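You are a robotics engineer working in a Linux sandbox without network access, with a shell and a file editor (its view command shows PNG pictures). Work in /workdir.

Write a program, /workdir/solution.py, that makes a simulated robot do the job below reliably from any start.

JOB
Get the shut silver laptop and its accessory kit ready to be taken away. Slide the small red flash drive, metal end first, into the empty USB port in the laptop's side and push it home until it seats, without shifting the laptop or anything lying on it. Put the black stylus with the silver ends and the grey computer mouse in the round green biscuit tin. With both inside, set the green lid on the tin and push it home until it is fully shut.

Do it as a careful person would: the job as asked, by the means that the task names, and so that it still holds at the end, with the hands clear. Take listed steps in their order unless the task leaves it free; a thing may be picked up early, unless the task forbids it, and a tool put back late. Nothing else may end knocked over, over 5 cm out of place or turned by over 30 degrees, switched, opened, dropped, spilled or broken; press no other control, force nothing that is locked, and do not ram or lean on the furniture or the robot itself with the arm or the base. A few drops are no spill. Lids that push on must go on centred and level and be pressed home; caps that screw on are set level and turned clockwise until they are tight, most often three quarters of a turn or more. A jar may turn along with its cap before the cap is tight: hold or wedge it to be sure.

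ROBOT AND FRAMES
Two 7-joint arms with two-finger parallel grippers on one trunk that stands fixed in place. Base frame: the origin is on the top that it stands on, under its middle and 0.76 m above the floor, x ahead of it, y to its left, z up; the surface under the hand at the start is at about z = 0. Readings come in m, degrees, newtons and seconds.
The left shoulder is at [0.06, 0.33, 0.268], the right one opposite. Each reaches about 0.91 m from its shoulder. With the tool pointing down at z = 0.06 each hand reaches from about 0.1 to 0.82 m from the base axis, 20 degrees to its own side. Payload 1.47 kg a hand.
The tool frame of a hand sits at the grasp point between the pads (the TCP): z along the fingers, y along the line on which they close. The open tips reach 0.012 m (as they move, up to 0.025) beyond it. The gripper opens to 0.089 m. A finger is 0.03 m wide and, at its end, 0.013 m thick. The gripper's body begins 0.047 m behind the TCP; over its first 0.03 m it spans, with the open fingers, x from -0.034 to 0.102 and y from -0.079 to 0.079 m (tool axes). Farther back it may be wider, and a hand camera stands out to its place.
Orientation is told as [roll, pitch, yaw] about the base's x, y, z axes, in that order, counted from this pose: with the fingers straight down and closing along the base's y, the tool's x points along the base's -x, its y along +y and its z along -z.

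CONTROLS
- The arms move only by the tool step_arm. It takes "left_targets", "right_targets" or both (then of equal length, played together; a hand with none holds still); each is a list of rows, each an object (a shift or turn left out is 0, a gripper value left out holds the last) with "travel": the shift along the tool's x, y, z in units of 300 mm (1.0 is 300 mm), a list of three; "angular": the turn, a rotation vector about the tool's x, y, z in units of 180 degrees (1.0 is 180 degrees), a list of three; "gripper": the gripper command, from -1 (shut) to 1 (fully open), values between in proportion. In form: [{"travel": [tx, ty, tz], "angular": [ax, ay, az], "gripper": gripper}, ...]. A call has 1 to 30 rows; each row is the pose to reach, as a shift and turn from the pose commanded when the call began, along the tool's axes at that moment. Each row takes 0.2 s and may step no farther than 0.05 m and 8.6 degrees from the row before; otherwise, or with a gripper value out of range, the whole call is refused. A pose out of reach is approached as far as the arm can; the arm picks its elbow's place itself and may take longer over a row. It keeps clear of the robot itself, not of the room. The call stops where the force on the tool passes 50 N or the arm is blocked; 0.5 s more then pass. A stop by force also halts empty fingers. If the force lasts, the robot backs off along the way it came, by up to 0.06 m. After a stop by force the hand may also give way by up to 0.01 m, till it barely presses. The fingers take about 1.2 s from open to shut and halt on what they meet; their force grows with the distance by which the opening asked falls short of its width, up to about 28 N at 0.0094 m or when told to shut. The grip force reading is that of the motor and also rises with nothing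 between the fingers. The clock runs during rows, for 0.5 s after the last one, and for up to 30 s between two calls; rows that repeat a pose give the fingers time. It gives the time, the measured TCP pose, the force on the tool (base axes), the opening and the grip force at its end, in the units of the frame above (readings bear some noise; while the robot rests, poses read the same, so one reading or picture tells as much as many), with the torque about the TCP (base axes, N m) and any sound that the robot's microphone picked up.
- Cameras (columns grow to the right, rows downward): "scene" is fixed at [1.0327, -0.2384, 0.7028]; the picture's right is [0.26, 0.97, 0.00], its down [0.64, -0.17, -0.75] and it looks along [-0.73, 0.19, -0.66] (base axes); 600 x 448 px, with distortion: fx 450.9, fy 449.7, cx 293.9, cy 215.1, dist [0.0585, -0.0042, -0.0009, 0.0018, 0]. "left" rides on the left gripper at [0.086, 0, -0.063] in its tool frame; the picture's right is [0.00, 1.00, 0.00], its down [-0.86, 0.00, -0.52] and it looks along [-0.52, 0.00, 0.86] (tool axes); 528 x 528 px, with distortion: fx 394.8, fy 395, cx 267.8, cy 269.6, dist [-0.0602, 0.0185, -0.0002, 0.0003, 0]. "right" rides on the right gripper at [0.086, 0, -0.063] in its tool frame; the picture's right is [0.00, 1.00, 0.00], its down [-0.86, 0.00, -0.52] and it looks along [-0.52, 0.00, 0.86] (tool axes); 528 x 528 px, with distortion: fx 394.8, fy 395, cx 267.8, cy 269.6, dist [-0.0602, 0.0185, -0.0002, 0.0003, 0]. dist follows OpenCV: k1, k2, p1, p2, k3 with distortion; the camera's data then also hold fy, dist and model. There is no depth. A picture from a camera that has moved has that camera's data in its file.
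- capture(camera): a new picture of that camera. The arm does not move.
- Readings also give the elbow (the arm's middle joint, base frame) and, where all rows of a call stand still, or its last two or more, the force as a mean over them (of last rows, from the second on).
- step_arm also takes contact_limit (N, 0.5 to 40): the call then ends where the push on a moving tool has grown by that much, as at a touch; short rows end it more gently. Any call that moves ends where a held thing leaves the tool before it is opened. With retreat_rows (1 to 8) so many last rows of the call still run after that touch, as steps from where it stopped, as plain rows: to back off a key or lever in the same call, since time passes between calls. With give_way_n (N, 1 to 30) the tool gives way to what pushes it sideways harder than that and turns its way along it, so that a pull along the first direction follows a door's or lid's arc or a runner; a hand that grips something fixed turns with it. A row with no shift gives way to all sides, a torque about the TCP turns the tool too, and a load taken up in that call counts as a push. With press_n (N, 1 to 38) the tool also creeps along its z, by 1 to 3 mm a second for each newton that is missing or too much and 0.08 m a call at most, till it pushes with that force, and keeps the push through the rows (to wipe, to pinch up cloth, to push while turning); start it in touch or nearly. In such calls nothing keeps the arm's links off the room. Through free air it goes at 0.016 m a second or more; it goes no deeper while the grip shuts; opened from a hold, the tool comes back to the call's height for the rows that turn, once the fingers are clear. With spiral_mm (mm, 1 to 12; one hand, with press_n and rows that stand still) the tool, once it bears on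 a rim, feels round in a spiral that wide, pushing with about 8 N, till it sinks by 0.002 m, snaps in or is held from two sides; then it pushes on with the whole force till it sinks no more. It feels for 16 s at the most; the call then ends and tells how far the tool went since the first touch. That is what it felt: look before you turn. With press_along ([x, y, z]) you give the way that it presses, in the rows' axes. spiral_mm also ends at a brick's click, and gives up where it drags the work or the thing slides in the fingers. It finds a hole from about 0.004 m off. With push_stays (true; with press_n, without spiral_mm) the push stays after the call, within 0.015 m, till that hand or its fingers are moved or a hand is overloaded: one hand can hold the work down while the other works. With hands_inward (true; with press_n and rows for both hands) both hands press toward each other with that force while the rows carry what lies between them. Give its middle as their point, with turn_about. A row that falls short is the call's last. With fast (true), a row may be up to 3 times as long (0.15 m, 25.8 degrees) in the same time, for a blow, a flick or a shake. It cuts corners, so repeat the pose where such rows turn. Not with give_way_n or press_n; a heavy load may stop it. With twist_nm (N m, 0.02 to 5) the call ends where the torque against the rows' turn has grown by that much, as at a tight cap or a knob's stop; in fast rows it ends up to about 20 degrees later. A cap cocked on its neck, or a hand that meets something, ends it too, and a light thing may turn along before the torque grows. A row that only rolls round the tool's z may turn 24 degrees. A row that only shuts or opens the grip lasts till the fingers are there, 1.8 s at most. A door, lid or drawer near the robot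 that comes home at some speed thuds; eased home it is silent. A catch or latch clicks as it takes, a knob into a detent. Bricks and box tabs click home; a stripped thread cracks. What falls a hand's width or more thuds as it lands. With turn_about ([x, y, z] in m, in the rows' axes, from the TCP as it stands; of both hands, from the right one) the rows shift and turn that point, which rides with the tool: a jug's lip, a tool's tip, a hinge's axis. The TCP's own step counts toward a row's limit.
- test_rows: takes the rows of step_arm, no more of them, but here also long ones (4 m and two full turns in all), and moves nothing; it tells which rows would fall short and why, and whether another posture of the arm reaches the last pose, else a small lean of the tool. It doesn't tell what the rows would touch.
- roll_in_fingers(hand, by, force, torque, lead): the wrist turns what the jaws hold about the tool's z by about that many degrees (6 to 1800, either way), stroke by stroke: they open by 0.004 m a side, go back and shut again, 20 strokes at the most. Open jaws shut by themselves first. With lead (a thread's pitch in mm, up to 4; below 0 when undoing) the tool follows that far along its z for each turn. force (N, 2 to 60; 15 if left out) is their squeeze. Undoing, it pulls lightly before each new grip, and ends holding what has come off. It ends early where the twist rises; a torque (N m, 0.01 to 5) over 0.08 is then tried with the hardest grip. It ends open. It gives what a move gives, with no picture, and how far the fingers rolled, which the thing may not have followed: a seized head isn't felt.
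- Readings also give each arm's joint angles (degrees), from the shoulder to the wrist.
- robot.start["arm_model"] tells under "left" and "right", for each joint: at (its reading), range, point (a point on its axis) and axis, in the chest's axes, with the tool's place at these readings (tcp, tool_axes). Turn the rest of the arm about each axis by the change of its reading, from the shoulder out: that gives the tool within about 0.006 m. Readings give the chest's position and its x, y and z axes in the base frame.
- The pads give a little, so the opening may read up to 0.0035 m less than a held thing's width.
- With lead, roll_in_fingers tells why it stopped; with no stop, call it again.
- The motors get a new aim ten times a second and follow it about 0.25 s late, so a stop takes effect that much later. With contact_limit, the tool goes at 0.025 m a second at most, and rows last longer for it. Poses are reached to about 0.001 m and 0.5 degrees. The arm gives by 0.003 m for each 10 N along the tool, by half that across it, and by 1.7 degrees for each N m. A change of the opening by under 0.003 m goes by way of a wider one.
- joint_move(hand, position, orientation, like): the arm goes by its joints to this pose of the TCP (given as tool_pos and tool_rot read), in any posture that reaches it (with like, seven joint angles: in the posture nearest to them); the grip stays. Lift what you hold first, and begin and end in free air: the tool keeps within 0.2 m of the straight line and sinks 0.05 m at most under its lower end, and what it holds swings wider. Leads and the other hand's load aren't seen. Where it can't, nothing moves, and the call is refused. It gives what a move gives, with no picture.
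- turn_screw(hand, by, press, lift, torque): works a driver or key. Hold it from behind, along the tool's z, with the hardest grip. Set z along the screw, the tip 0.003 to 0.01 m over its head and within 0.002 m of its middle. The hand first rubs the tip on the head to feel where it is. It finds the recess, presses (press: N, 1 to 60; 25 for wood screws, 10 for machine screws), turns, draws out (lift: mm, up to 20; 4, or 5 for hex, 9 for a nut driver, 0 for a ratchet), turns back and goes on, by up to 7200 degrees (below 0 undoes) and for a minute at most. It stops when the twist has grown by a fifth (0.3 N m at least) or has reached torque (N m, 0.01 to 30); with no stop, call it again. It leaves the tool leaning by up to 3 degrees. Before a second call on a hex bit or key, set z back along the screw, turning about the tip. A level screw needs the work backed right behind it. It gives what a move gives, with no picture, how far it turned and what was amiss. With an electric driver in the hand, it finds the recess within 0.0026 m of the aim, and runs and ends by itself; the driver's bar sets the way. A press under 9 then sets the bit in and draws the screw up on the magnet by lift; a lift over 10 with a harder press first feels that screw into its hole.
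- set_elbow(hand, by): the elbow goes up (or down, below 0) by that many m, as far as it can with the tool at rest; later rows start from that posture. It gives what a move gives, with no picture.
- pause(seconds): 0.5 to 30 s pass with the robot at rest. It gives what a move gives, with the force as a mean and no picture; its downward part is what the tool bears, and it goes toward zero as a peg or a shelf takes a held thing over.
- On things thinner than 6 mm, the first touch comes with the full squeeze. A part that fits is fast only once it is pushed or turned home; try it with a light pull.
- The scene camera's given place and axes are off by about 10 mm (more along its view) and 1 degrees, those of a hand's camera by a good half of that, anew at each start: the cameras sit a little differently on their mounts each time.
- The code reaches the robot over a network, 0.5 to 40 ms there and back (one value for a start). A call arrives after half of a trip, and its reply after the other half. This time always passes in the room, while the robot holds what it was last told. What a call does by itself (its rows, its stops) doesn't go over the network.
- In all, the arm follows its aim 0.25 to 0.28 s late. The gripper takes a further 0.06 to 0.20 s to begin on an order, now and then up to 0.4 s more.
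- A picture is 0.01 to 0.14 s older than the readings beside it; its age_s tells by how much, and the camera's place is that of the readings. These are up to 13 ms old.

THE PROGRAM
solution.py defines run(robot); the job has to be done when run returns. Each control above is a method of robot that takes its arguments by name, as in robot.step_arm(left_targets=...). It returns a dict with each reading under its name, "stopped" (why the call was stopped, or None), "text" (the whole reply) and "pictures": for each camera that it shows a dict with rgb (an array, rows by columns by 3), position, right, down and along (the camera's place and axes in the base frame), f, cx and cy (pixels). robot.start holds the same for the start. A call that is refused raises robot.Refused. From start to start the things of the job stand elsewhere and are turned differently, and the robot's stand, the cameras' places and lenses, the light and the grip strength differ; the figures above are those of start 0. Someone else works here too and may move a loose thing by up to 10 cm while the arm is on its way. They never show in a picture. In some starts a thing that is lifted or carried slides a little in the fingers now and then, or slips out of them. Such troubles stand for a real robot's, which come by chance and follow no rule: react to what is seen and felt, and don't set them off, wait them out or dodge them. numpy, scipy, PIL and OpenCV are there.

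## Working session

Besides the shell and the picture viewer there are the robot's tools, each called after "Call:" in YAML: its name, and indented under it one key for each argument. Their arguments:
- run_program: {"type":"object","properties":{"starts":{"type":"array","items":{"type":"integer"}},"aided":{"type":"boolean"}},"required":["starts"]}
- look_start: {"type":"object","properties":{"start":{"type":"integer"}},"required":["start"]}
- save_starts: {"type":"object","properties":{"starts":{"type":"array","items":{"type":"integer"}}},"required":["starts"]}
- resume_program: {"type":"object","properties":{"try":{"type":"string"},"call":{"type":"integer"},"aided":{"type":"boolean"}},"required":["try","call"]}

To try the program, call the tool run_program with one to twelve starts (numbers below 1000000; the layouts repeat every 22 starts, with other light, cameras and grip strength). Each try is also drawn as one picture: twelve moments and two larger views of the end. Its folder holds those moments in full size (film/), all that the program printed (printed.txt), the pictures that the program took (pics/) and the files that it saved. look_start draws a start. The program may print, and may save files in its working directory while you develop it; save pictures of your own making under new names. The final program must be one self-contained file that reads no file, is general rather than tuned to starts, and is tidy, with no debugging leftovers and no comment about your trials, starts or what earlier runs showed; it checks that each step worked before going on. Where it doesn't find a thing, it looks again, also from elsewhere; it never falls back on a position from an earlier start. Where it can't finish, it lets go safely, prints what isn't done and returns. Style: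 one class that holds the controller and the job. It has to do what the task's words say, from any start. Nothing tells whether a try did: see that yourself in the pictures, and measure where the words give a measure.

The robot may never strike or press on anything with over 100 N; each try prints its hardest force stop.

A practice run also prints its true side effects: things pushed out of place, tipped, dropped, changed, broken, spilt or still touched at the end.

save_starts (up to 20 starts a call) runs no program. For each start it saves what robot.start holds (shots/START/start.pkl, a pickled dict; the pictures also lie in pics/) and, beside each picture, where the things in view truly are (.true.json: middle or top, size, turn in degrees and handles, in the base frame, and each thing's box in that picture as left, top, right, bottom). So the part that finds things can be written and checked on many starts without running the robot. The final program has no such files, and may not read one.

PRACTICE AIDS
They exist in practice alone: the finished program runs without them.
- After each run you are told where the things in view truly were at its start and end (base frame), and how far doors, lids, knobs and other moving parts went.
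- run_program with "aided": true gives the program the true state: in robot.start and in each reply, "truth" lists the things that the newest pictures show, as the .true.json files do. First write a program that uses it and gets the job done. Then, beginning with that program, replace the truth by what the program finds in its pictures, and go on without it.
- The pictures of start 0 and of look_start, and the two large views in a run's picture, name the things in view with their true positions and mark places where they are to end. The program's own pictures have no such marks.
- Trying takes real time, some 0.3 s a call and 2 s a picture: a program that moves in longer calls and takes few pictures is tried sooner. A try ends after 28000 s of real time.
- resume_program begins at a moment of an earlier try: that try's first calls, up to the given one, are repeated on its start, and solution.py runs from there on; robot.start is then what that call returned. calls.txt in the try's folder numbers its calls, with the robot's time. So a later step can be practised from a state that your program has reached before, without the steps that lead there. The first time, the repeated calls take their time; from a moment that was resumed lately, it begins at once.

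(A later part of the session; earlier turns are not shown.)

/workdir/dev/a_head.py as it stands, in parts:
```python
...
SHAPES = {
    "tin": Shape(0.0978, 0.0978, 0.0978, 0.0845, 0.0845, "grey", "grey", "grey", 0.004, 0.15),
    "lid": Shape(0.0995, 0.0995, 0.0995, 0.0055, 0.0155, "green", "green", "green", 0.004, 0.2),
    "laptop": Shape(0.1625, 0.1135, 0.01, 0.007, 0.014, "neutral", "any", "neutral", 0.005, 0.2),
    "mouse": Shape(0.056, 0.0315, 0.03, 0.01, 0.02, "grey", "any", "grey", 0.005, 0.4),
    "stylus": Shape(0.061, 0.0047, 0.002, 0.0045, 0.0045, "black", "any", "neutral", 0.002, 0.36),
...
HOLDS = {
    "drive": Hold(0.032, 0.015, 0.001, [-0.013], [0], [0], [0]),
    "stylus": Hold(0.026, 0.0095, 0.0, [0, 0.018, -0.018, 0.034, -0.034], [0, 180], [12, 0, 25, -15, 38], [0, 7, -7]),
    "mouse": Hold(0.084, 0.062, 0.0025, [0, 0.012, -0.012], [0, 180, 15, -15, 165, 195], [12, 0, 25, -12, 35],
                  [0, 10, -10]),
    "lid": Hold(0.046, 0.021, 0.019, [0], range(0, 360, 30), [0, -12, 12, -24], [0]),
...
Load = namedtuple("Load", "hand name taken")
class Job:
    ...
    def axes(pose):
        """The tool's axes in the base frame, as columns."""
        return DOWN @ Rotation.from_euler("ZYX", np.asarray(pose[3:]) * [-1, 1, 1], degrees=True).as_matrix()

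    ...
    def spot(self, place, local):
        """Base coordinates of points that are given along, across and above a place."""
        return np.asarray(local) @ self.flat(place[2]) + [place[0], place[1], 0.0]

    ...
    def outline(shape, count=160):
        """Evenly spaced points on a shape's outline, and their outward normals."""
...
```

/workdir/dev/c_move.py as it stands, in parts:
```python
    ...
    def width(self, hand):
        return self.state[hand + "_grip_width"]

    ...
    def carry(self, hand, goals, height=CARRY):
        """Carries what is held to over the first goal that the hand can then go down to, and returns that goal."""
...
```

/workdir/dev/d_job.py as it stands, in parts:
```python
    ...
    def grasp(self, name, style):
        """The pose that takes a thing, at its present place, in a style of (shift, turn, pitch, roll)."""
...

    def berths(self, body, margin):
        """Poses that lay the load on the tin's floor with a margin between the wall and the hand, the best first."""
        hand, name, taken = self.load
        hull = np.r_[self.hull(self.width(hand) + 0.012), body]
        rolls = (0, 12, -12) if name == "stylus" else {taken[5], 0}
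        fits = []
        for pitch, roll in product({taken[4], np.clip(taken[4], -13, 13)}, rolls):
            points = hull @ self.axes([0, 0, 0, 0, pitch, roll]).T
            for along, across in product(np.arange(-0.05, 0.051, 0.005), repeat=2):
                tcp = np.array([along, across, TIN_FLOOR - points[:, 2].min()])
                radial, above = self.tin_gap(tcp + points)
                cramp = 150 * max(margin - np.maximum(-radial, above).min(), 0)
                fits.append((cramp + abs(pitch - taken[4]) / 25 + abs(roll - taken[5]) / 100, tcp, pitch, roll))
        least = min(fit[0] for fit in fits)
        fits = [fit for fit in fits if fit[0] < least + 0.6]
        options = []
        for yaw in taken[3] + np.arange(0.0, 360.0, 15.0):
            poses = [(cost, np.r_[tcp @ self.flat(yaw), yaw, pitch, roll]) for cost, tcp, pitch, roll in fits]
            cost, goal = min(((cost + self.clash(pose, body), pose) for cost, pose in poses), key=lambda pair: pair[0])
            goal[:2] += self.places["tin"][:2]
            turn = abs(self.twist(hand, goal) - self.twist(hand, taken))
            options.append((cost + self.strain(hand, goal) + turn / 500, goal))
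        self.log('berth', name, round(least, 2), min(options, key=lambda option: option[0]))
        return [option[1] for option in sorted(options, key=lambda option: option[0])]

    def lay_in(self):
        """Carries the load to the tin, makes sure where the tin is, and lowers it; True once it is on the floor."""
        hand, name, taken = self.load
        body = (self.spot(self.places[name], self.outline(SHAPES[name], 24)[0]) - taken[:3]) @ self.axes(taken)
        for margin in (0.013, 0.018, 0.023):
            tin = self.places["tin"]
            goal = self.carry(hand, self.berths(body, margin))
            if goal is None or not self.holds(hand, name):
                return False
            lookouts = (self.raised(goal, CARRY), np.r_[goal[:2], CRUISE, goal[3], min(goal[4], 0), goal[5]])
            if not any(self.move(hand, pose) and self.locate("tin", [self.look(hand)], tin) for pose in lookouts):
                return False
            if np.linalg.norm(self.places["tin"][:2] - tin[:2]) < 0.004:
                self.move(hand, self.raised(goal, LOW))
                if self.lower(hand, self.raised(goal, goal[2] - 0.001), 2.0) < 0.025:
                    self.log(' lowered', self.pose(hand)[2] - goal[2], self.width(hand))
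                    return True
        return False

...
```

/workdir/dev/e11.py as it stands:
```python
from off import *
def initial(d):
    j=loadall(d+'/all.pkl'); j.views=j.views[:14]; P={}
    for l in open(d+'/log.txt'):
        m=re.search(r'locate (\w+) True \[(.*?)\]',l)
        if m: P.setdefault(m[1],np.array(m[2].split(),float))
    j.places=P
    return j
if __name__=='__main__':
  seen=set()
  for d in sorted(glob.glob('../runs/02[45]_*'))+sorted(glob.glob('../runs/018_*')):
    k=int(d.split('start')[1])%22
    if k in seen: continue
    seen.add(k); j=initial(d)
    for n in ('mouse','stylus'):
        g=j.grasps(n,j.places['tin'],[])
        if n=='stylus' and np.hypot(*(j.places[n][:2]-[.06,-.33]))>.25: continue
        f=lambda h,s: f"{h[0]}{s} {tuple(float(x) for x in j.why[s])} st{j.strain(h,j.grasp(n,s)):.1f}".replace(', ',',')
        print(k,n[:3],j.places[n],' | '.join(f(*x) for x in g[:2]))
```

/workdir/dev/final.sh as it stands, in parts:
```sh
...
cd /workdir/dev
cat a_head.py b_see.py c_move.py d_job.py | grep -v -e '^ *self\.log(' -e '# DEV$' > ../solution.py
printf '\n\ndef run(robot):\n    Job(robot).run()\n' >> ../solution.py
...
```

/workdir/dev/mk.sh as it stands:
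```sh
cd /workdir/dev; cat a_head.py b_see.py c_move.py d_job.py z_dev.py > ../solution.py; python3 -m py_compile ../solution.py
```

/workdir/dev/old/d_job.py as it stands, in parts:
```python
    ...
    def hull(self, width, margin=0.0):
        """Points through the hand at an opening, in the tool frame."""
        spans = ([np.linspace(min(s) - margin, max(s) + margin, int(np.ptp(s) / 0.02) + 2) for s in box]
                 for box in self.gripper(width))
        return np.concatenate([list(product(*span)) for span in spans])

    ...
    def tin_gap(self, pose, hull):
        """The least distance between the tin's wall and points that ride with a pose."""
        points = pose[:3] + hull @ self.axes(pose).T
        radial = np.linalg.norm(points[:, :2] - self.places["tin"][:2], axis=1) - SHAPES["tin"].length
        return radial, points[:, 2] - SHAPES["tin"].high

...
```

```bash
cd /workdir/dev; python3 - <<'EOF'
def sub(f,a,b):
    s=open(f).read(); assert s.count(a)==1,(f,a,s.count(a)); open(f,'w').write(s.replace(a,b))
sub('d_job.py','''    def berths(self, body, margin):
        """Poses that lay the load on the tin's floor with a margin between the wall and the hand, the best first."""
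''','''    def berths(self, body, caution):
        """Poses that lay the load on the tin's floor, the best first; caution weighs the room left at the wall."""
''')
sub('d_job.py','''        hull = np.r_[self.hull(self.width(hand) + 0.012), body]
''','''        hull = np.r_[body, self.hull(self.width(hand) + 0.012)]
        margins = np.where(np.arange(len(hull)) < len(body), 0.016, 0.012)
''')
sub('d_job.py','''cramp = 150 * max(margin - np.maximum(-radial, above).min(), 0)''','''cramp = caution * (margins - np.maximum(-radial, above)).max(initial=0)''')
sub('d_job.py','''        for margin in (0.013, 0.018, 0.023):
            tin = self.places["tin"]
            goal = self.carry(hand, self.berths(body, margin))
''','''        for caution in (130, 400, 1200):
            tin = self.places["tin"]
            goal = self.carry(hand, self.berths(body, caution))
''')
sub('d_job.py','np.clip(taken[4], -13, 13)','np.clip(taken[4], 0, 13)')
EOF
cat > e17.py <<'EOF'
from off import *
from e11 import initial
j=initial('../runs/029_start1020')
for name,styles in (('stylus',[(0,0,12,0),(0.034,0,12,0),(-0.034,0,25,0),(0,0,-15,0),(0,0,0,0)]),('mouse',[(s,0,p,0) for p in (-12,0,12,25,35) for s in (-0.012,0,0.012)])):
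  for st in styles:
    taken=j.grasp(name,st); j.load=Load('right',name,taken); j.state=dict(j.state,right_grip_width=HOLDS[name].width)
    body=(j.spot(j.places[name], j.outline(SHAPES[name], 24)[0]) - taken[:3]) @ j.axes(taken)
    out=[]
    for c in (130,400,1200):
        g=j.berths(body,c)[0]; t=np.r_[j.places['tin'][:2],0]
        gap=lambda P: np.maximum(*(np.array(j.tin_gap(g[:3]-t+P@j.axes(g).T))*[[-1],[1]])).min()*1000
        out.append(f"p{g[4]:.0f} r{g[5]:.0f} body {gap(body):.0f} hand {gap(j.hull(HOLDS[name].width+0.012)):.0f}")
    print(name,st,' | '.join(out))
  if name=='stylus': j.packed=j.spot([0,0.05,0],j.outline(SHAPES[name],24)[0])
EOF
python3 e17.py
```

```text
stylus (0, 0, 12, 0) p12 r-12 body 18 hand 13 | p12 r-12 body 18 hand 13 | p12 r-12 body 18 hand 13
stylus (0.034, 0, 12, 0) p12 r0 body 18 hand 10 | p12 r0 body 18 hand 10 | p12 r0 body 18 hand 10
stylus (-0.034, 0, 25, 0) p25 r12 body 19 hand 13 | p25 r12 body 19 hand 13 | p25 r12 body 19 hand 13
stylus (0, 0, -15, 0) p0 r0 body 22 hand 11 | p0 r0 body 22 hand 11 | p0 r12 body 17 hand 14
stylus (0, 0, 0, 0) p0 r12 body 16 hand 12 | p0 r0 body 17 hand 13 | p0 r0 body 17 hand 13
mouse (-0.012, 0, -12, 0) p0 r0 body 12 hand 7 | p0 r0 body 14 hand 8 | p0 r0 body 14 hand 8
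mouse (0, 0, -12, 0) p-12 r0 body 10 hand 9 | p-12 r0 body 10 hand 9 | p0 r0 body 26 hand 8
mouse (0.012, 0, -12, 0) p-12 r0 body 22 hand 9 | p-12 r0 body 22 hand 9 | p-12 r0 body 22 hand 9
mouse (-0.012, 0, 0, 0) p0 r0 body 15 hand 6 | p0 r0 body 15 hand 8 | p0 r0 body 15 hand 8
mouse (0, 0, 0, 0) p0 r0 body 27 hand 6 | p0 r0 body 22 hand 8 | p0 r0 body 22 hand 8
mouse (0.012, 0, 0, 0) p0 r0 body 38 hand 6 | p0 r0 body 34 hand 8 | p0 r0 body 34 hand 8
mouse (-0.012, 0, 12, 0) p12 r0 body 39 hand 8 | p12 r0 body 31 hand 9 | p12 r0 body 42 hand 10
mouse (0, 0, 12, 0) p12 r0 body 19 hand 9 | p12 r0 body 19 hand 9 | p12 r0 body 30 hand 10
mouse (0.012, 0, 12, 0) p12 r0 body 12 hand 9 | p12 r0 body 12 hand 9 | p12 r0 body 18 hand 10
mouse (-0.012, 0, 25, 0) p25 r0 body 14 hand 13 | p13 r0 body 40 hand 13 | p13 r0 body 40 hand 13
mouse (0, 0, 25, 0) p25 r0 body 12 hand 8 | p13 r0 body 23 hand 12 | p13 r0 body 23 hand 12
mouse (0.012, 0, 25, 0) p13 r0 body 16 hand 11 | p13 r0 body 17 hand 15 | p13 r0 body 17 hand 15
mouse (-0.012, 0, 35, 0) p35 r0 body 13 hand 6 | p13 r0 body 39 hand 12 | p13 r0 body 39 hand 12
mouse (0, 0, 35, 0) p13 r0 body 16 hand 14 | p13 r0 body 29 hand 12 | p13 r0 body 29 hand 12
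mouse (0.012, 0, 35, 0) p13 r0 body 18 hand 12 | p13 r0 body 18 hand 12 | p13 r0 body 18 hand 12
```

```bash
cd /workdir; sh dev/mk.sh; cat dev/a_head.py dev/b_see.py dev/c_move.py dev/d_job.py | grep -v -e '^ *self\.log(' -e '# DEV$' | awk 'length>120 {print length": "$0}'
```

```text
(no output)
```

Call:
run_program:
  starts: [1042,1051,1036,1049,1043,1048,1046,1041,1040,1047,1053,1034]

```text
start 1042: the program ran to its end; ended at 428 s after 259 calls; force stops 0; side effects: none; picture: runs/030_start1042/film.png
truly, at the start (base frame, m): stylus middle [0.64, -0.207, 0.005], turned 19.0 degrees; tin top [0.212, 0.019, 0.004], turned 166.0 degrees; computer mouse middle [0.198, -0.255, 0.019], turned -29.0 degrees; biscuit tin middle [0.212, 0.019, 0.043], turned 166.0 degrees; kitchen scale tare button middle [0.503, 0.085, 0.06], slid to -0.0 (shut 0.0, open 0.002); memory card middle [0.342, -0.365, 0.001], turned -20.0 degrees; kitchen scale middle [0.589, 0.14, 0.053], turned -90.0 degrees; flash drive middle [0.486, -0.17, 0.004], turned -90.0 degrees; laptop lid middle [0.548, 0.1, 0.014], turned to -0.0 degrees (shut 0.0, open 105.0); mug middle [0.48, -0.46, 0.053], turned 115.0 degrees; notebook middle [0.59, 0.14, 0.037], turned 0.0 degrees; laptop middle [0.55, 0.1, 0.007], turned -85.0 degrees; notebook middle [0.59, 0.14, 0.025], turned 0.0 degrees; stylus stand middle [0.575, -0.36, 0.025], turned -90.0 degrees; lid middle [0.28, 0.26, 0.017], turned -90.0 degrees; pencil middle [0.669, -0.394, 0.089], turned -9.0 degrees
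truly, at the end (base frame, m): biscuit tin middle [0.213, 0.02, 0.043], turned 166.0 degrees; memory card middle [0.624, -0.052, 0.009], turned 5.0 degrees; flash drive middle [0.652, -0.068, 0.009], turned 5.0 degrees; kitchen scale tare button middle [0.502, 0.085, 0.06], slid to -0.0 (shut 0.0, open 0.002); kitchen scale middle [0.589, 0.14, 0.053], turned -90.0 degrees; laptop lid middle [0.548, 0.1, 0.014], turned to -0.0 degrees (shut 0.0, open 105.0); notebook middle [0.589, 0.14, 0.037], turned 0.0 degrees; laptop middle [0.549, 0.1, 0.007], turned -85.0 degrees; notebook middle [0.589, 0.14, 0.025], turned 0.0 degrees; pencil middle [0.669, -0.394, 0.089], turned -9.0 degrees; pen middle [0.719, -0.378, 0.075], turned -132.0 degrees; marker pen middle [0.697, -0.383, 0.072], turned 37.0 degrees; stylus stand middle [0.575, -0.36, 0.025], turned -90.0 degrees; pen middle [0.683, -0.422, 0.075], turned 49.0 degrees; pen pot middle [0.7, -0.4, 0.049], turned -70.0 degrees
truly, parts that move: kitchen scale tare button slides from 0 (shut) to 2 (open) mm: -0 at the start, -0 to -0 on the way, -0 at the end; laptop lid turns from 0 (shut) to 105 (open) degrees: -0 at the start, -0 to -0 on the way, -0 at the end; kitchen timer dial turns from 0 (shut) to 355 (open) degrees: 0 at the start, 0 to 0 on the way, 0 at the end
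The drive is plugged in, and the tin is shut with the stylus and the mouse inside.

start 1051: the program ran to its end; ended at 335 s after 189 calls; force stops 0; side effects: none; picture: runs/030_start1051/film.png
truly, at the start (base frame, m): stylus middle [0.507, -0.067, 0.005], turned 43.0 degrees; tin top [0.173, 0.007, 0.004], turned 99.0 degrees; computer mouse middle [0.058, -0.186, 0.019], turned -30.0 degrees; biscuit tin middle [0.173, 0.007, 0.043], turned 99.0 degrees; kitchen scale tare button middle [0.453, 0.285, 0.06], slid to -0.0 (shut 0.0, open 0.002); kitchen scale middle [0.539, 0.34, 0.053], turned -90.0 degrees; laptop lid middle [0.498, 0.3, 0.014], turned to -0.0 degrees (shut 0.0, open 105.0); notebook middle [0.54, 0.34, 0.037], turned 0.0 degrees; laptop middle [0.5, 0.3, 0.007], turned -85.0 degrees; notebook middle [0.54, 0.34, 0.025], turned 0.0 degrees; memory card middle [0.575, 0.148, 0.009], turned 5.0 degrees; flash drive middle [0.436, 0.03, 0.004], turned -90.0 degrees; mug middle [0.43, -0.26, 0.053], turned 115.0 degrees; pencil middle [0.619, -0.194, 0.089], turned -9.0 degrees; memory card middle [0.292, -0.165, 0.001], turned -20.0 degrees; stylus stand middle [0.525, -0.16, 0.025], turned -90.0 degrees
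truly, at the end (base frame, m): biscuit tin middle [0.173, 0.007, 0.043], turned 99.0 degrees; memory card middle [0.575, 0.148, 0.009], turned 5.0 degrees; flash drive middle [0.604, 0.132, 0.009], turned 5.0 degrees; kitchen scale tare button middle [0.453, 0.285, 0.06], slid to -0.0 (shut 0.0, open 0.002); kitchen scale middle [0.539, 0.34, 0.053], turned -90.0 degrees; notebook middle [0.54, 0.34, 0.037], turned 0.0 degrees; laptop lid middle [0.498, 0.3, 0.014], turned to -0.0 degrees (shut 0.0, open 105.0); laptop middle [0.5, 0.3, 0.007], turned -85.0 degrees; notebook middle [0.54, 0.34, 0.025], turned 0.0 degrees; pencil middle [0.619, -0.194, 0.089], turned -9.0 degrees; pen middle [0.669, -0.178, 0.075], turned -132.0 degrees; marker pen middle [0.647, -0.183, 0.072], turned 37.0 degrees; stylus stand middle [0.525, -0.16, 0.025], turned -90.0 degrees; pen middle [0.633, -0.222, 0.075], turned 49.0 degrees; pen pot middle [0.65, -0.199, 0.049], turned -70.0 degrees; pen middle [0.659, -0.226, 0.075], turned 111.0 degrees
truly, parts that move: kitchen scale tare button slides from 0 (shut) to 2 (open) mm: -0 at the start, -0 to -0 on the way, -0 at the end; laptop lid turns from 0 (shut) to 105 (open) degrees: -0 at the start, -0 to -0 on the way, -0 at the end; kitchen timer dial turns from 0 (shut) to 355 (open) degrees: 0 at the start, 0 to 0 on the way, 0 at the end
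The drive is plugged in, and the tin is shut with the stylus and the mouse inside.

start 1036: the program ran to its end; ended at 328 s after 184 calls; force stops 0; side effects: none; picture: runs/030_start1036/film.png
truly, at the start (base frame, m): stylus middle [0.438, -0.164, 0.005], turned 97.0 degrees; tin top [0.281, 0.082, 0.004], turned -87.0 degrees; computer mouse middle [0.087, -0.175, 0.019], turned 151.0 degrees; biscuit tin middle [0.281, 0.082, 0.043], turned -87.0 degrees; kitchen scale tare button middle [0.503, 0.235, 0.06], slid to -0.0 (shut 0.0, open 0.002); mug middle [0.48, -0.31, 0.053], turned 115.0 degrees; kitchen scale middle [0.589, 0.29, 0.053], turned -90.0 degrees; laptop lid middle [0.548, 0.25, 0.014], turned to -0.0 degrees (shut 0.0, open 105.0); memory card middle [0.342, -0.215, 0.001], turned -20.0 degrees; stylus stand middle [0.575, -0.21, 0.025], turned -90.0 degrees; pencil middle [0.669, -0.244, 0.089], turned -9.0 degrees; flash drive middle [0.486, -0.02, 0.004], turned -90.0 degrees; notebook middle [0.59, 0.29, 0.037], turned 0.0 degrees; lid middle [0.28, 0.41, 0.017], turned -90.0 degrees; laptop middle [0.55, 0.25, 0.007], turned -85.0 degrees; notebook middle [0.59, 0.29, 0.025], turned 0.0 degrees
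truly, at the end (base frame, m): biscuit tin middle [0.28, 0.08, 0.043], turned -87.0 degrees; memory card middle [0.625, 0.098, 0.009], turned 5.0 degrees; flash drive middle [0.654, 0.082, 0.009], turned 5.0 degrees; kitchen scale tare button middle [0.503, 0.235, 0.06], slid to -0.0 (shut 0.0, open 0.002); kitchen scale middle [0.589, 0.29, 0.053], turned -90.0 degrees; notebook middle [0.59, 0.29, 0.037], turned 0.0 degrees; laptop lid middle [0.548, 0.25, 0.014], turned to -0.0 degrees (shut 0.0, open 105.0); laptop middle [0.55, 0.25, 0.007], turned -85.0 degrees; notebook middle [0.59, 0.29, 0.025], turned 0.0 degrees; lid middle [0.28, 0.08, 0.088], turned -90.0 degrees; pencil middle [0.669, -0.244, 0.089], turned -9.0 degrees; pen middle [0.719, -0.228, 0.075], turned -132.0 degrees; marker pen middle [0.697, -0.233, 0.072], turned 37.0 degrees; stylus stand middle [0.575, -0.21, 0.025], turned -90.0 degrees; pencil middle [0.732, -0.255, 0.089], turned 170.0 degrees; pen middle [0.683, -0.272, 0.075], turned 49.0 degrees
truly, parts that move: kitchen scale tare button slides from 0 (shut) to 2 (open) mm: -0 at the start, -0 to -0 on the way, -0 at the end; laptop lid turns from 0 (shut) to 105 (open) degrees: -0 at the start, -0 to -0 on the way, -0 at the end; kitchen timer dial turns from 0 (shut) to 355 (open) degrees: 0 at the start, 0 to 0 on the way, 0 at the end
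The drive is plugged in, and the tin is shut with the stylus and the mouse inside.

start 1049: the program ran to its end; ended at 444 s after 270 calls; force stops 0; side effects: none; picture: runs/030_start1049/film.png
truly, at the start (base frame, m): stylus middle [0.225, -0.29, 0.005], turned 105.0 degrees; tin top [0.194, 0.046, 0.004], turned 0.0 degrees; computer mouse middle [0.07, -0.166, 0.019], turned -7.0 degrees; biscuit tin middle [0.194, 0.046, 0.043], turned 0.0 degrees; kitchen scale tare button middle [0.453, 0.085, 0.06], slid to -0.0 (shut 0.0, open 0.002); kitchen scale middle [0.539, 0.14, 0.053], turned -90.0 degrees; laptop lid middle [0.498, 0.1, 0.014], turned to -0.0 degrees (shut 0.0, open 105.0); notebook middle [0.54, 0.14, 0.037], turned 0.0 degrees; laptop middle [0.5, 0.1, 0.007], turned -85.0 degrees; notebook middle [0.54, 0.14, 0.025], turned 0.0 degrees; memory card middle [0.575, -0.052, 0.009], turned 5.0 degrees; flash drive middle [0.436, -0.17, 0.004], turned -90.0 degrees; lid middle [0.23, 0.26, 0.017], turned -90.0 degrees; memory card middle [0.292, -0.365, 0.001], turned -20.0 degrees; mug middle [0.43, -0.46, 0.053], turned 115.0 degrees; stylus stand middle [0.525, -0.36, 0.025], turned -90.0 degrees
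truly, at the end (base frame, m): biscuit tin middle [0.193, 0.046, 0.043], turned 0.0 degrees; memory card middle [0.575, -0.052, 0.009], turned 5.0 degrees; flash drive middle [0.604, -0.068, 0.009], turned 5.0 degrees; kitchen scale tare button middle [0.453, 0.085, 0.06], slid to -0.0 (shut 0.0, open 0.002); kitchen scale middle [0.539, 0.14, 0.053], turned -90.0 degrees; laptop lid middle [0.498, 0.1, 0.014], turned to -0.0 degrees (shut 0.0, open 105.0); notebook middle [0.54, 0.14, 0.037], turned 0.0 degrees; laptop middle [0.5, 0.1, 0.007], turned -85.0 degrees; power bank middle [0.265, 0.72, 0.012], turned -90.0 degrees; notebook middle [0.54, 0.14, 0.025], turned 0.0 degrees; pencil middle [0.619, -0.394, 0.089], turned -9.0 degrees; marker pen middle [0.647, -0.383, 0.072], turned 37.0 degrees; stylus stand middle [0.525, -0.36, 0.025], turned -90.0 degrees; pen middle [0.633, -0.422, 0.075], turned 49.0 degrees; pen pot middle [0.65, -0.399, 0.049], turned -70.0 degrees; charging cord middle [0.323, 0.584, 0.002]
truly, parts that move: kitchen scale tare button slides from 0 (shut) to 2 (open) mm: -0 at the start, -0 to -0 on the way, -0 at the end; laptop lid turns from 0 (shut) to 105 (open) degrees: -0 at the start, -0 to -0 on the way, -0 at the end; kitchen timer dial turns from 0 (shut) to 355 (open) degrees: 0 at the start, 0 to 0 on the way, 0 at the end
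The drive is plugged in, and the tin is shut with the stylus and the mouse inside.

start 1043: the program ran to its end; ended at 376 s after 219 calls; force stops 0; side effects: none; picture: runs/030_start1043/film.png
truly, at the start (base frame, m): stylus middle [0.576, -0.193, 0.005], turned -48.0 degrees; tin top [0.204, 0.061, 0.004], turned -114.0 degrees; computer mouse middle [0.073, -0.194, 0.019], turned 179.0 degrees; biscuit tin middle [0.204, 0.061, 0.043], turned -114.0 degrees; flash drive middle [0.436, -0.12, 0.004], turned -90.0 degrees; kitchen scale tare button middle [0.453, 0.135, 0.06], slid to -0.0 (shut 0.0, open 0.002); stylus stand middle [0.525, -0.31, 0.025], turned -90.0 degrees; pencil middle [0.619, -0.344, 0.089], turned -9.0 degrees; kitchen scale middle [0.539, 0.19, 0.053], turned -90.0 degrees; mug middle [0.43, -0.41, 0.053], turned 115.0 degrees; marker pen middle [0.647, -0.333, 0.072], turned 37.0 degrees; memory card middle [0.292, -0.315, 0.001], turned -20.0 degrees; memory card middle [0.575, -0.002, 0.009], turned 5.0 degrees; pen middle [0.633, -0.372, 0.075], turned 49.0 degrees; pen middle [0.669, -0.328, 0.075], turned -132.0 degrees; notebook middle [0.54, 0.19, 0.037], turned 0.0 degrees
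truly, at the end (base frame, m): biscuit tin middle [0.203, 0.063, 0.043], turned -113.0 degrees; flash drive middle [0.604, -0.018, 0.009], turned 5.0 degrees; memory card middle [0.575, -0.002, 0.009], turned 5.0 degrees; kitchen scale tare button middle [0.453, 0.135, 0.06], slid to -0.0 (shut 0.0, open 0.002); kitchen scale middle [0.539, 0.19, 0.053], turned -90.0 degrees; laptop lid middle [0.498, 0.15, 0.014], turned to -0.0 degrees (shut 0.0, open 105.0); notebook middle [0.54, 0.19, 0.037], turned 0.0 degrees; laptop middle [0.5, 0.15, 0.007], turned -85.0 degrees; notebook middle [0.54, 0.19, 0.025], turned 0.0 degrees; pencil middle [0.619, -0.344, 0.089], turned -9.0 degrees; pen middle [0.669, -0.328, 0.075], turned -132.0 degrees; marker pen middle [0.647, -0.333, 0.072], turned 37.0 degrees; pencil middle [0.682, -0.355, 0.089], turned 170.0 degrees; stylus stand middle [0.525, -0.31, 0.025], turned -90.0 degrees; pen middle [0.633, -0.372, 0.075], turned 49.0 degrees; pen middle [0.659, -0.376, 0.075], turned 111.0 degrees
truly, parts that move: kitchen scale tare button slides from 0 (shut) to 2 (open) mm: -0 at the start, -0 to -0 on the way, -0 at the end; kitchen timer dial turns from 0 (shut) to 355 (open) degrees: 0 at the start, 0 to 0 on the way, 0 at the end; laptop lid turns from 0 (shut) to 105 (open) degrees: -0 at the start, -0 to -0 on the way, -0 at the end
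The drive is plugged in, and the tin is shut with the stylus and the mouse inside.

start 1048: the program ran to its end; ended at 387 s after 232 calls; force stops 0; side effects: none; picture: runs/030_start1048/film.png
truly, at the start (base frame, m): stylus middle [0.38, -0.257, 0.005], turned 83.0 degrees; tin top [0.23, -0.03, 0.004], turned -82.0 degrees; computer mouse middle [0.142, -0.203, 0.019], turned 71.0 degrees; biscuit tin middle [0.23, -0.03, 0.043], turned -82.0 degrees; charging plug middle [0.45, 0.676, 0.004], turned 180.0 degrees; mug middle [0.48, -0.31, 0.053], turned 115.0 degrees; charging cord middle [0.373, 0.734, 0.002]; memory card middle [0.342, -0.215, 0.001], turned -20.0 degrees; coaster middle [0.487, -0.326, 0.003], turned -90.0 degrees; pencil middle [0.669, -0.244, 0.089], turned -9.0 degrees; stylus stand middle [0.575, -0.21, 0.025], turned -90.0 degrees; stylus middle [0.262, -0.31, 0.005], turned -82.0 degrees; power bank middle [0.315, 0.87, 0.012], turned -90.0 degrees; pen middle [0.683, -0.272, 0.075], turned 49.0 degrees; teaspoon middle [0.5, -0.405, 0.007], turned -6.0 degrees; marker pen middle [0.697, -0.233, 0.072], turned 37.0 degrees
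truly, at the end (base frame, m): biscuit tin middle [0.231, -0.031, 0.043], turned -82.0 degrees; memory card middle [0.625, 0.098, 0.009], turned 5.0 degrees; flash drive middle [0.654, 0.082, 0.009], turned 5.0 degrees; kitchen scale tare button middle [0.503, 0.235, 0.06], slid to -0.0 (shut 0.0, open 0.002); kitchen scale middle [0.589, 0.29, 0.053], turned -90.0 degrees; notebook middle [0.59, 0.29, 0.037], turned 0.0 degrees; laptop lid middle [0.548, 0.25, 0.014], turned to -0.0 degrees (shut 0.0, open 105.0); laptop middle [0.55, 0.25, 0.007], turned -85.0 degrees; notebook middle [0.59, 0.29, 0.025], turned 0.0 degrees; pencil middle [0.669, -0.244, 0.089], turned -9.0 degrees; marker pen middle [0.697, -0.233, 0.072], turned 37.0 degrees; stylus stand middle [0.575, -0.21, 0.025], turned -90.0 degrees; pen pot middle [0.7, -0.25, 0.049], turned -70.0 degrees
truly, parts that move: kitchen scale tare button slides from 0 (shut) to 2 (open) mm: -0 at the start, -0 to -0 on the way, -0 at the end; laptop lid turns from 0 (shut) to 105 (open) degrees: -0 at the start, -0 to -0 on the way, -0 at the end; kitchen timer dial turns from 0 (shut) to 355 (open) degrees: 0 at the start, 0 to 0 on the way, 0 at the end
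The drive is plugged in, and the tin is shut with the stylus and the mouse inside.

start 1046: the program ran to its end; ended at 359 s after 205 calls; force stops 0; side effects: none; picture: runs/030_start1046/film.png
truly, at the start (base frame, m): stylus middle [0.319, -0.363, 0.005], turned -86.0 degrees; tin top [0.209, -0.152, 0.004], turned -172.0 degrees; computer mouse middle [0.106, -0.518, 0.019], turned -165.0 degrees; biscuit tin middle [0.209, -0.152, 0.043], turned -172.0 degrees; kitchen scale tare button middle [0.503, -0.065, 0.06], slid to -0.0 (shut 0.0, open 0.002); mug middle [0.48, -0.61, 0.053], turned 115.0 degrees; memory card middle [0.342, -0.515, 0.001], turned -20.0 degrees; kitchen scale middle [0.589, -0.01, 0.053], turned -90.0 degrees; laptop lid middle [0.548, -0.05, 0.014], turned to -0.0 degrees (shut 0.0, open 105.0); notebook middle [0.59, -0.01, 0.037], turned 0.0 degrees; stylus middle [0.262, -0.61, 0.005], turned -82.0 degrees; coaster middle [0.488, -0.626, 0.003], turned -90.0 degrees; lid middle [0.28, 0.11, 0.017], turned -90.0 degrees; stylus stand middle [0.575, -0.51, 0.025], turned -90.0 degrees; notebook middle [0.59, -0.01, 0.025], turned 0.0 degrees; laptop middle [0.55, -0.05, 0.007], turned -85.0 degrees
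truly, at the end (base frame, m): biscuit tin middle [0.209, -0.151, 0.043], turned -172.0 degrees; memory card middle [0.625, -0.202, 0.009], turned 5.0 degrees; flash drive middle [0.654, -0.218, 0.009], turned 5.0 degrees; kitchen scale tare button middle [0.503, -0.065, 0.06], slid to -0.0 (shut 0.0, open 0.002); kitchen scale middle [0.589, -0.01, 0.053], turned -90.0 degrees; laptop lid middle [0.548, -0.05, 0.014], turned to -0.0 degrees (shut 0.0, open 105.0); notebook middle [0.59, -0.01, 0.037], turned 0.0 degrees; laptop middle [0.55, -0.05, 0.007], turned -85.0 degrees; notebook middle [0.59, -0.01, 0.025], turned 0.0 degrees; pencil middle [0.669, -0.544, 0.089], turned -9.0 degrees; pen middle [0.719, -0.528, 0.075], turned -132.0 degrees; marker pen middle [0.697, -0.533, 0.072], turned 37.0 degrees; stylus stand middle [0.575, -0.51, 0.025], turned -90.0 degrees; pencil middle [0.732, -0.555, 0.089], turned 170.0 degrees; pen middle [0.683, -0.572, 0.075], turned 49.0 degrees; pen pot middle [0.7, -0.549, 0.049], turned -70.0 degrees
truly, parts that move: kitchen scale tare button slides from 0 (shut) to 2 (open) mm: -0 at the start, -0 to -0 on the way, -0 at the end; laptop lid turns from 0 (shut) to 105 (open) degrees: -0 at the start, -0 to -0 on the way, -0 at the end
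The drive is plugged in, and the tin is shut with the stylus and the mouse inside.

start 1041: the program ran to its end; ended at 394 s after 233 calls; force stops 0; side effects: none; picture: runs/030_start1041/film.png
truly, at the start (base frame, m): stylus middle [0.523, -0.151, 0.005], turned -39.0 degrees; tin top [0.24, 0.078, 0.004], turned 101.0 degrees; computer mouse middle [0.032, -0.205, 0.019], turned 70.0 degrees; biscuit tin middle [0.24, 0.078, 0.043], turned 101.0 degrees; flash drive middle [0.436, -0.07, 0.004], turned -90.0 degrees; kitchen scale tare button middle [0.453, 0.185, 0.06], slid to -0.0 (shut 0.0, open 0.002); pencil middle [0.619, -0.294, 0.089], turned -9.0 degrees; stylus stand middle [0.525, -0.26, 0.025], turned -90.0 degrees; kitchen scale middle [0.539, 0.24, 0.053], turned -90.0 degrees; marker pen middle [0.647, -0.283, 0.072], turned 37.0 degrees; notebook middle [0.54, 0.24, 0.037], turned 0.0 degrees; pen middle [0.633, -0.322, 0.075], turned 49.0 degrees; pen middle [0.669, -0.278, 0.075], turned -132.0 degrees; mug middle [0.43, -0.36, 0.053], turned 115.0 degrees; laptop lid middle [0.498, 0.2, 0.014], turned to -0.0 degrees (shut 0.0, open 105.0); notebook middle [0.54, 0.24, 0.025], turned 0.0 degrees
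truly, at the end (base frame, m): biscuit tin middle [0.24, 0.077, 0.043], turned 101.0 degrees; memory card middle [0.575, 0.048, 0.009], turned 5.0 degrees; flash drive middle [0.603, 0.032, 0.009], turned 5.0 degrees; kitchen scale tare button middle [0.453, 0.185, 0.06], slid to -0.0 (shut 0.0, open 0.002); kitchen scale middle [0.539, 0.24, 0.053], turned -90.0 degrees; notebook middle [0.54, 0.24, 0.037], turned 0.0 degrees; laptop lid middle [0.498, 0.2, 0.014], turned to -0.0 degrees (shut 0.0, open 105.0); laptop middle [0.5, 0.2, 0.007], turned -85.0 degrees; notebook middle [0.54, 0.24, 0.025], turned 0.0 degrees; lid middle [0.24, 0.077, 0.088], turned -90.0 degrees; pencil middle [0.619, -0.294, 0.089], turned -9.0 degrees; pen middle [0.669, -0.278, 0.075], turned -132.0 degrees; marker pen middle [0.647, -0.283, 0.072], turned 37.0 degrees; stylus stand middle [0.525, -0.26, 0.025], turned -90.0 degrees; pencil middle [0.682, -0.305, 0.089], turned 170.0 degrees; pen middle [0.633, -0.322, 0.075], turned 49.0 degrees
truly, parts that move: kitchen scale tare button slides from 0 (shut) to 2 (open) mm: -0 at the start, -0 to -0 on the way, -0 at the end; laptop lid turns from 0 (shut) to 105 (open) degrees: -0 at the start, -0 to -0 on the way, -0 at the end; kitchen timer dial turns from 0 (shut) to 355 (open) degrees: 0 at the start, 0 to 0 on the way, 0 at the end
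The drive is plugged in, and the tin is shut with the stylus and the mouse inside.

start 1040: the program ran to its end; ended at 334 s after 194 calls; force stops 0; side effects: none; picture: runs/030_start1040/film.png
truly, at the start (base frame, m): stylus middle [0.576, -0.01, 0.005], turned -29.0 degrees; tin top [0.278, 0.163, 0.004], turned -90.0 degrees; computer mouse middle [0.169, -0.222, 0.019], turned -21.0 degrees; biscuit tin middle [0.278, 0.163, 0.043], turned -90.0 degrees; pencil middle [0.669, -0.144, 0.089], turned -9.0 degrees; stylus stand middle [0.575, -0.11, 0.025], turned -90.0 degrees; pen middle [0.683, -0.172, 0.075], turned 49.0 degrees; marker pen middle [0.697, -0.133, 0.072], turned 37.0 degrees; pen middle [0.719, -0.128, 0.075], turned -132.0 degrees; pencil middle [0.732, -0.155, 0.089], turned 170.0 degrees; mug middle [0.48, -0.21, 0.053], turned 115.0 degrees; pen middle [0.709, -0.176, 0.075], turned 111.0 degrees; kitchen scale tare button middle [0.503, 0.335, 0.06], slid to -0.0 (shut 0.0, open 0.002); pen pot middle [0.7, -0.149, 0.049], turned -70.0 degrees; kitchen scale middle [0.589, 0.39, 0.053], turned -90.0 degrees; flash drive middle [0.486, 0.08, 0.004], turned -90.0 degrees
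truly, at the end (base frame, m): biscuit tin middle [0.279, 0.163, 0.043], turned -90.0 degrees; memory card middle [0.625, 0.198, 0.009], turned 5.0 degrees; flash drive middle [0.654, 0.182, 0.009], turned 5.0 degrees; kitchen scale tare button middle [0.503, 0.335, 0.06], slid to -0.0 (shut 0.0, open 0.002); kitchen scale middle [0.589, 0.39, 0.053], turned -90.0 degrees; notebook middle [0.59, 0.39, 0.037], turned 0.0 degrees; laptop lid middle [0.548, 0.35, 0.014], turned to -0.0 degrees (shut 0.0, open 105.0); laptop middle [0.55, 0.35, 0.007], turned -85.0 degrees; notebook middle [0.59, 0.39, 0.025], turned 0.0 degrees; lid middle [0.279, 0.163, 0.088], turned -90.0 degrees; pencil middle [0.669, -0.144, 0.089], turned -9.0 degrees; pen middle [0.719, -0.128, 0.075], turned -132.0 degrees; marker pen middle [0.697, -0.133, 0.072], turned 37.0 degrees; stylus stand middle [0.575, -0.11, 0.025], turned -90.0 degrees; pencil middle [0.732, -0.155, 0.089], turned 170.0 degrees; pen middle [0.683, -0.172, 0.075], turned 49.0 degrees
truly, parts that move: kitchen scale tare button slides from 0 (shut) to 2 (open) mm: -0 at the start, -0 to -0 on the way, -0 at the end; laptop lid turns from 0 (shut) to 105 (open) degrees: -0 at the start, -0 to -0 on the way, -0 at the end; kitchen timer dial turns from 0 (shut) to 355 (open) degrees: 0 at the start, 0 to 0 on the way, 0 at the end
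The drive is plugged in, and the tin is shut with the stylus and the mouse inside.

start 1047: the program ran to its end; ended at 388 s after 234 calls; force stops 0; side effects: none; picture: runs/030_start1047/film.png
truly, at the start (base frame, m): stylus middle [0.169, 0.017, 0.005], turned -150.0 degrees; tin top [0.307, 0.209, 0.004], turned -178.0 degrees; computer mouse middle [0.151, -0.206, 0.019], turned 121.0 degrees; biscuit tin middle [0.307, 0.209, 0.043], turned -178.0 degrees; flash drive middle [0.486, 0.08, 0.004], turned -90.0 degrees; kitchen scale tare button middle [0.503, 0.335, 0.06], slid to -0.0 (shut 0.0, open 0.002); memory card middle [0.342, -0.115, 0.001], turned -20.0 degrees; lid middle [0.28, 0.51, 0.017], turned -90.0 degrees; kitchen scale middle [0.589, 0.39, 0.053], turned -90.0 degrees; stylus stand middle [0.575, -0.11, 0.025], turned -90.0 degrees; notebook middle [0.59, 0.39, 0.037], turned 0.0 degrees; mug middle [0.48, -0.21, 0.053], turned 115.0 degrees; laptop lid middle [0.548, 0.35, 0.014], turned to -0.0 degrees (shut 0.0, open 105.0); notebook middle [0.59, 0.39, 0.025], turned 0.0 degrees; laptop middle [0.55, 0.35, 0.007], turned -85.0 degrees; pencil middle [0.669, -0.144, 0.089], turned -9.0 degrees
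truly, at the end (base frame, m): biscuit tin middle [0.309, 0.208, 0.043], turned -179.0 degrees; memory card middle [0.625, 0.198, 0.009], turned 5.0 degrees; flash drive middle [0.654, 0.182, 0.009], turned 5.0 degrees; kitchen scale tare button middle [0.503, 0.335, 0.06], slid to -0.0 (shut 0.0, open 0.002); kitchen scale middle [0.589, 0.39, 0.053], turned -90.0 degrees; notebook middle [0.59, 0.39, 0.037], turned 0.0 degrees; laptop lid middle [0.548, 0.35, 0.014], turned to -0.0 degrees (shut 0.0, open 105.0); laptop middle [0.55, 0.35, 0.007], turned -85.0 degrees; notebook middle [0.59, 0.39, 0.025], turned 0.0 degrees; lid middle [0.309, 0.208, 0.088], turned -90.0 degrees; pencil middle [0.669, -0.144, 0.089], turned -9.0 degrees; pen middle [0.719, -0.128, 0.075], turned -132.0 degrees; marker pen middle [0.697, -0.133, 0.072], turned 37.0 degrees; stylus stand middle [0.575, -0.11, 0.025], turned -90.0 degrees; pencil middle [0.732, -0.155, 0.089], turned 170.0 degrees; pen middle [0.683, -0.172, 0.075], turned 49.0 degrees
truly, parts that move: kitchen scale tare button slides from 0 (shut) to 2 (open) mm: -0 at the start, -0 to -0 on the way, -0 at the end; laptop lid turns from 0 (shut) to 105 (open) degrees: -0 at the start, -0 to -0 on the way, -0 at the end; kitchen timer dial turns from 0 (shut) to 355 (open) degrees: 0 at the start, 0 to 0 on the way, 0 at the end
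The drive is plugged in, and the tin is shut with the stylus and the mouse inside.

start 1053: the program ran to its end; ended at 439 s after 251 calls; force stops 0; side effects: none; picture: runs/030_start1053/film.png
truly, at the start (base frame, m): stylus middle [0.351, -0.169, 0.005], turned -164.0 degrees; tin top [0.226, 0.061, 0.004], turned 167.0 degrees; computer mouse middle [0.178, -0.172, 0.019], turned 134.0 degrees; biscuit tin middle [0.226, 0.061, 0.043], turned 167.0 degrees; kitchen scale tare button middle [0.503, 0.135, 0.06], slid to -0.0 (shut 0.0, open 0.002); flash drive middle [0.486, -0.12, 0.004], turned -90.0 degrees; kitchen scale middle [0.589, 0.19, 0.053], turned -90.0 degrees; laptop lid middle [0.548, 0.15, 0.014], turned to -0.0 degrees (shut 0.0, open 105.0); memory card middle [0.342, -0.315, 0.001], turned -20.0 degrees; stylus stand middle [0.575, -0.31, 0.025], turned -90.0 degrees; notebook middle [0.59, 0.19, 0.037], turned 0.0 degrees; pencil middle [0.669, -0.344, 0.089], turned -9.0 degrees; laptop middle [0.55, 0.15, 0.007], turned -85.0 degrees; lid middle [0.28, 0.31, 0.017], turned -90.0 degrees; notebook middle [0.59, 0.19, 0.025], turned 0.0 degrees; mug middle [0.48, -0.41, 0.053], turned 115.0 degrees
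truly, at the end (base frame, m): biscuit tin middle [0.227, 0.061, 0.043], turned 167.0 degrees; memory card middle [0.625, -0.002, 0.009], turned 5.0 degrees; flash drive middle [0.653, -0.018, 0.009], turned 5.0 degrees; kitchen scale tare button middle [0.503, 0.135, 0.06], slid to -0.0 (shut 0.0, open 0.002); kitchen scale middle [0.589, 0.19, 0.053], turned -90.0 degrees; laptop lid middle [0.548, 0.15, 0.014], turned to -0.0 degrees (shut 0.0, open 105.0); notebook middle [0.59, 0.19, 0.037], turned 0.0 degrees; laptop middle [0.55, 0.15, 0.007], turned -85.0 degrees; notebook middle [0.59, 0.19, 0.025], turned 0.0 degrees; pencil middle [0.669, -0.344, 0.089], turned -9.0 degrees; pen middle [0.719, -0.328, 0.075], turned -132.0 degrees; marker pen middle [0.697, -0.333, 0.072], turned 37.0 degrees; pencil middle [0.732, -0.355, 0.089], turned 170.0 degrees; stylus stand middle [0.575, -0.31, 0.025], turned -90.0 degrees; pen middle [0.683, -0.372, 0.075], turned 49.0 degrees; pen pot middle [0.7, -0.35, 0.049], turned -70.0 degrees
truly, parts that move: kitchen scale tare button slides from 0 (shut) to 2 (open) mm: -0 at the start, -0 to -0 on the way, -0 at the end; laptop lid turns from 0 (shut) to 105 (open) degrees: -0 at the start, -0 to -0 on the way, -0 at the end; kitchen timer dial turns from 0 (shut) to 355 (open) degrees: 0 at the start, 0 to 0 on the way, 0 at the end
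The drive is plugged in, and the tin is shut with the stylus and the mouse inside.

start 1034: the program ran to its end; ended at 348 s after 213 calls; force stops 0; side effects: none; picture: runs/030_start1034/film.png
truly, at the start (base frame, m): stylus middle [0.601, -0.249, 0.005], turned -160.0 degrees; tin top [0.293, -0.083, 0.004], turned -11.0 degrees; computer mouse middle [0.079, -0.16, 0.019], turned 124.0 degrees; biscuit tin middle [0.293, -0.083, 0.043], turned -11.0 degrees; kitchen scale tare button middle [0.503, 0.035, 0.06], slid to -0.0 (shut 0.0, open 0.002); kitchen scale middle [0.589, 0.09, 0.053], turned -90.0 degrees; laptop lid middle [0.548, 0.05, 0.014], turned to -0.0 degrees (shut 0.0, open 105.0); notebook middle [0.59, 0.09, 0.037], turned 0.0 degrees; laptop middle [0.55, 0.05, 0.007], turned -85.0 degrees; notebook middle [0.59, 0.09, 0.025], turned 0.0 degrees; lid middle [0.28, 0.21, 0.017], turned -90.0 degrees; flash drive middle [0.486, -0.22, 0.004], turned -90.0 degrees; memory card middle [0.342, -0.415, 0.001], turned -20.0 degrees; memory card middle [0.625, -0.102, 0.009], turned 5.0 degrees; mug middle [0.48, -0.51, 0.053], turned 115.0 degrees; stylus stand middle [0.575, -0.41, 0.025], turned -90.0 degrees
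truly, at the end (base frame, m): biscuit tin middle [0.293, -0.084, 0.043], turned -11.0 degrees; memory card middle [0.625, -0.102, 0.009], turned 5.0 degrees; flash drive middle [0.654, -0.118, 0.009], turned 5.0 degrees; kitchen scale tare button middle [0.503, 0.035, 0.06], slid to -0.0 (shut 0.0, open 0.002); kitchen scale middle [0.589, 0.09, 0.053], turned -90.0 degrees; laptop lid middle [0.548, 0.05, 0.014], turned to -0.0 degrees (shut 0.0, open 105.0); notebook middle [0.59, 0.09, 0.037], turned 0.0 degrees; laptop middle [0.55, 0.05, 0.007], turned -85.0 degrees; notebook middle [0.59, 0.09, 0.025], turned 0.0 degrees; pencil middle [0.669, -0.444, 0.089], turned -9.0 degrees; pen middle [0.719, -0.428, 0.075], turned -132.0 degrees; marker pen middle [0.697, -0.433, 0.072], turned 37.0 degrees; lid middle [0.293, -0.084, 0.088], turned -90.0 degrees; power bank middle [0.315, 0.67, 0.012], turned -90.0 degrees; stylus stand middle [0.575, -0.41, 0.025], turned -90.0 degrees; pencil middle [0.732, -0.455, 0.089], turned 170.0 degrees
truly, parts that move: kitchen scale tare button slides from 0 (shut) to 2 (open) mm: -0 at the start, -0 to -0 on the way, -0 at the end; laptop lid turns from 0 (shut) to 105 (open) degrees: -0 at the start, -0 to -0 on the way, -0 at the end
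The drive is plugged in, and the tin is shut with the stylus and the mouse inside.
```

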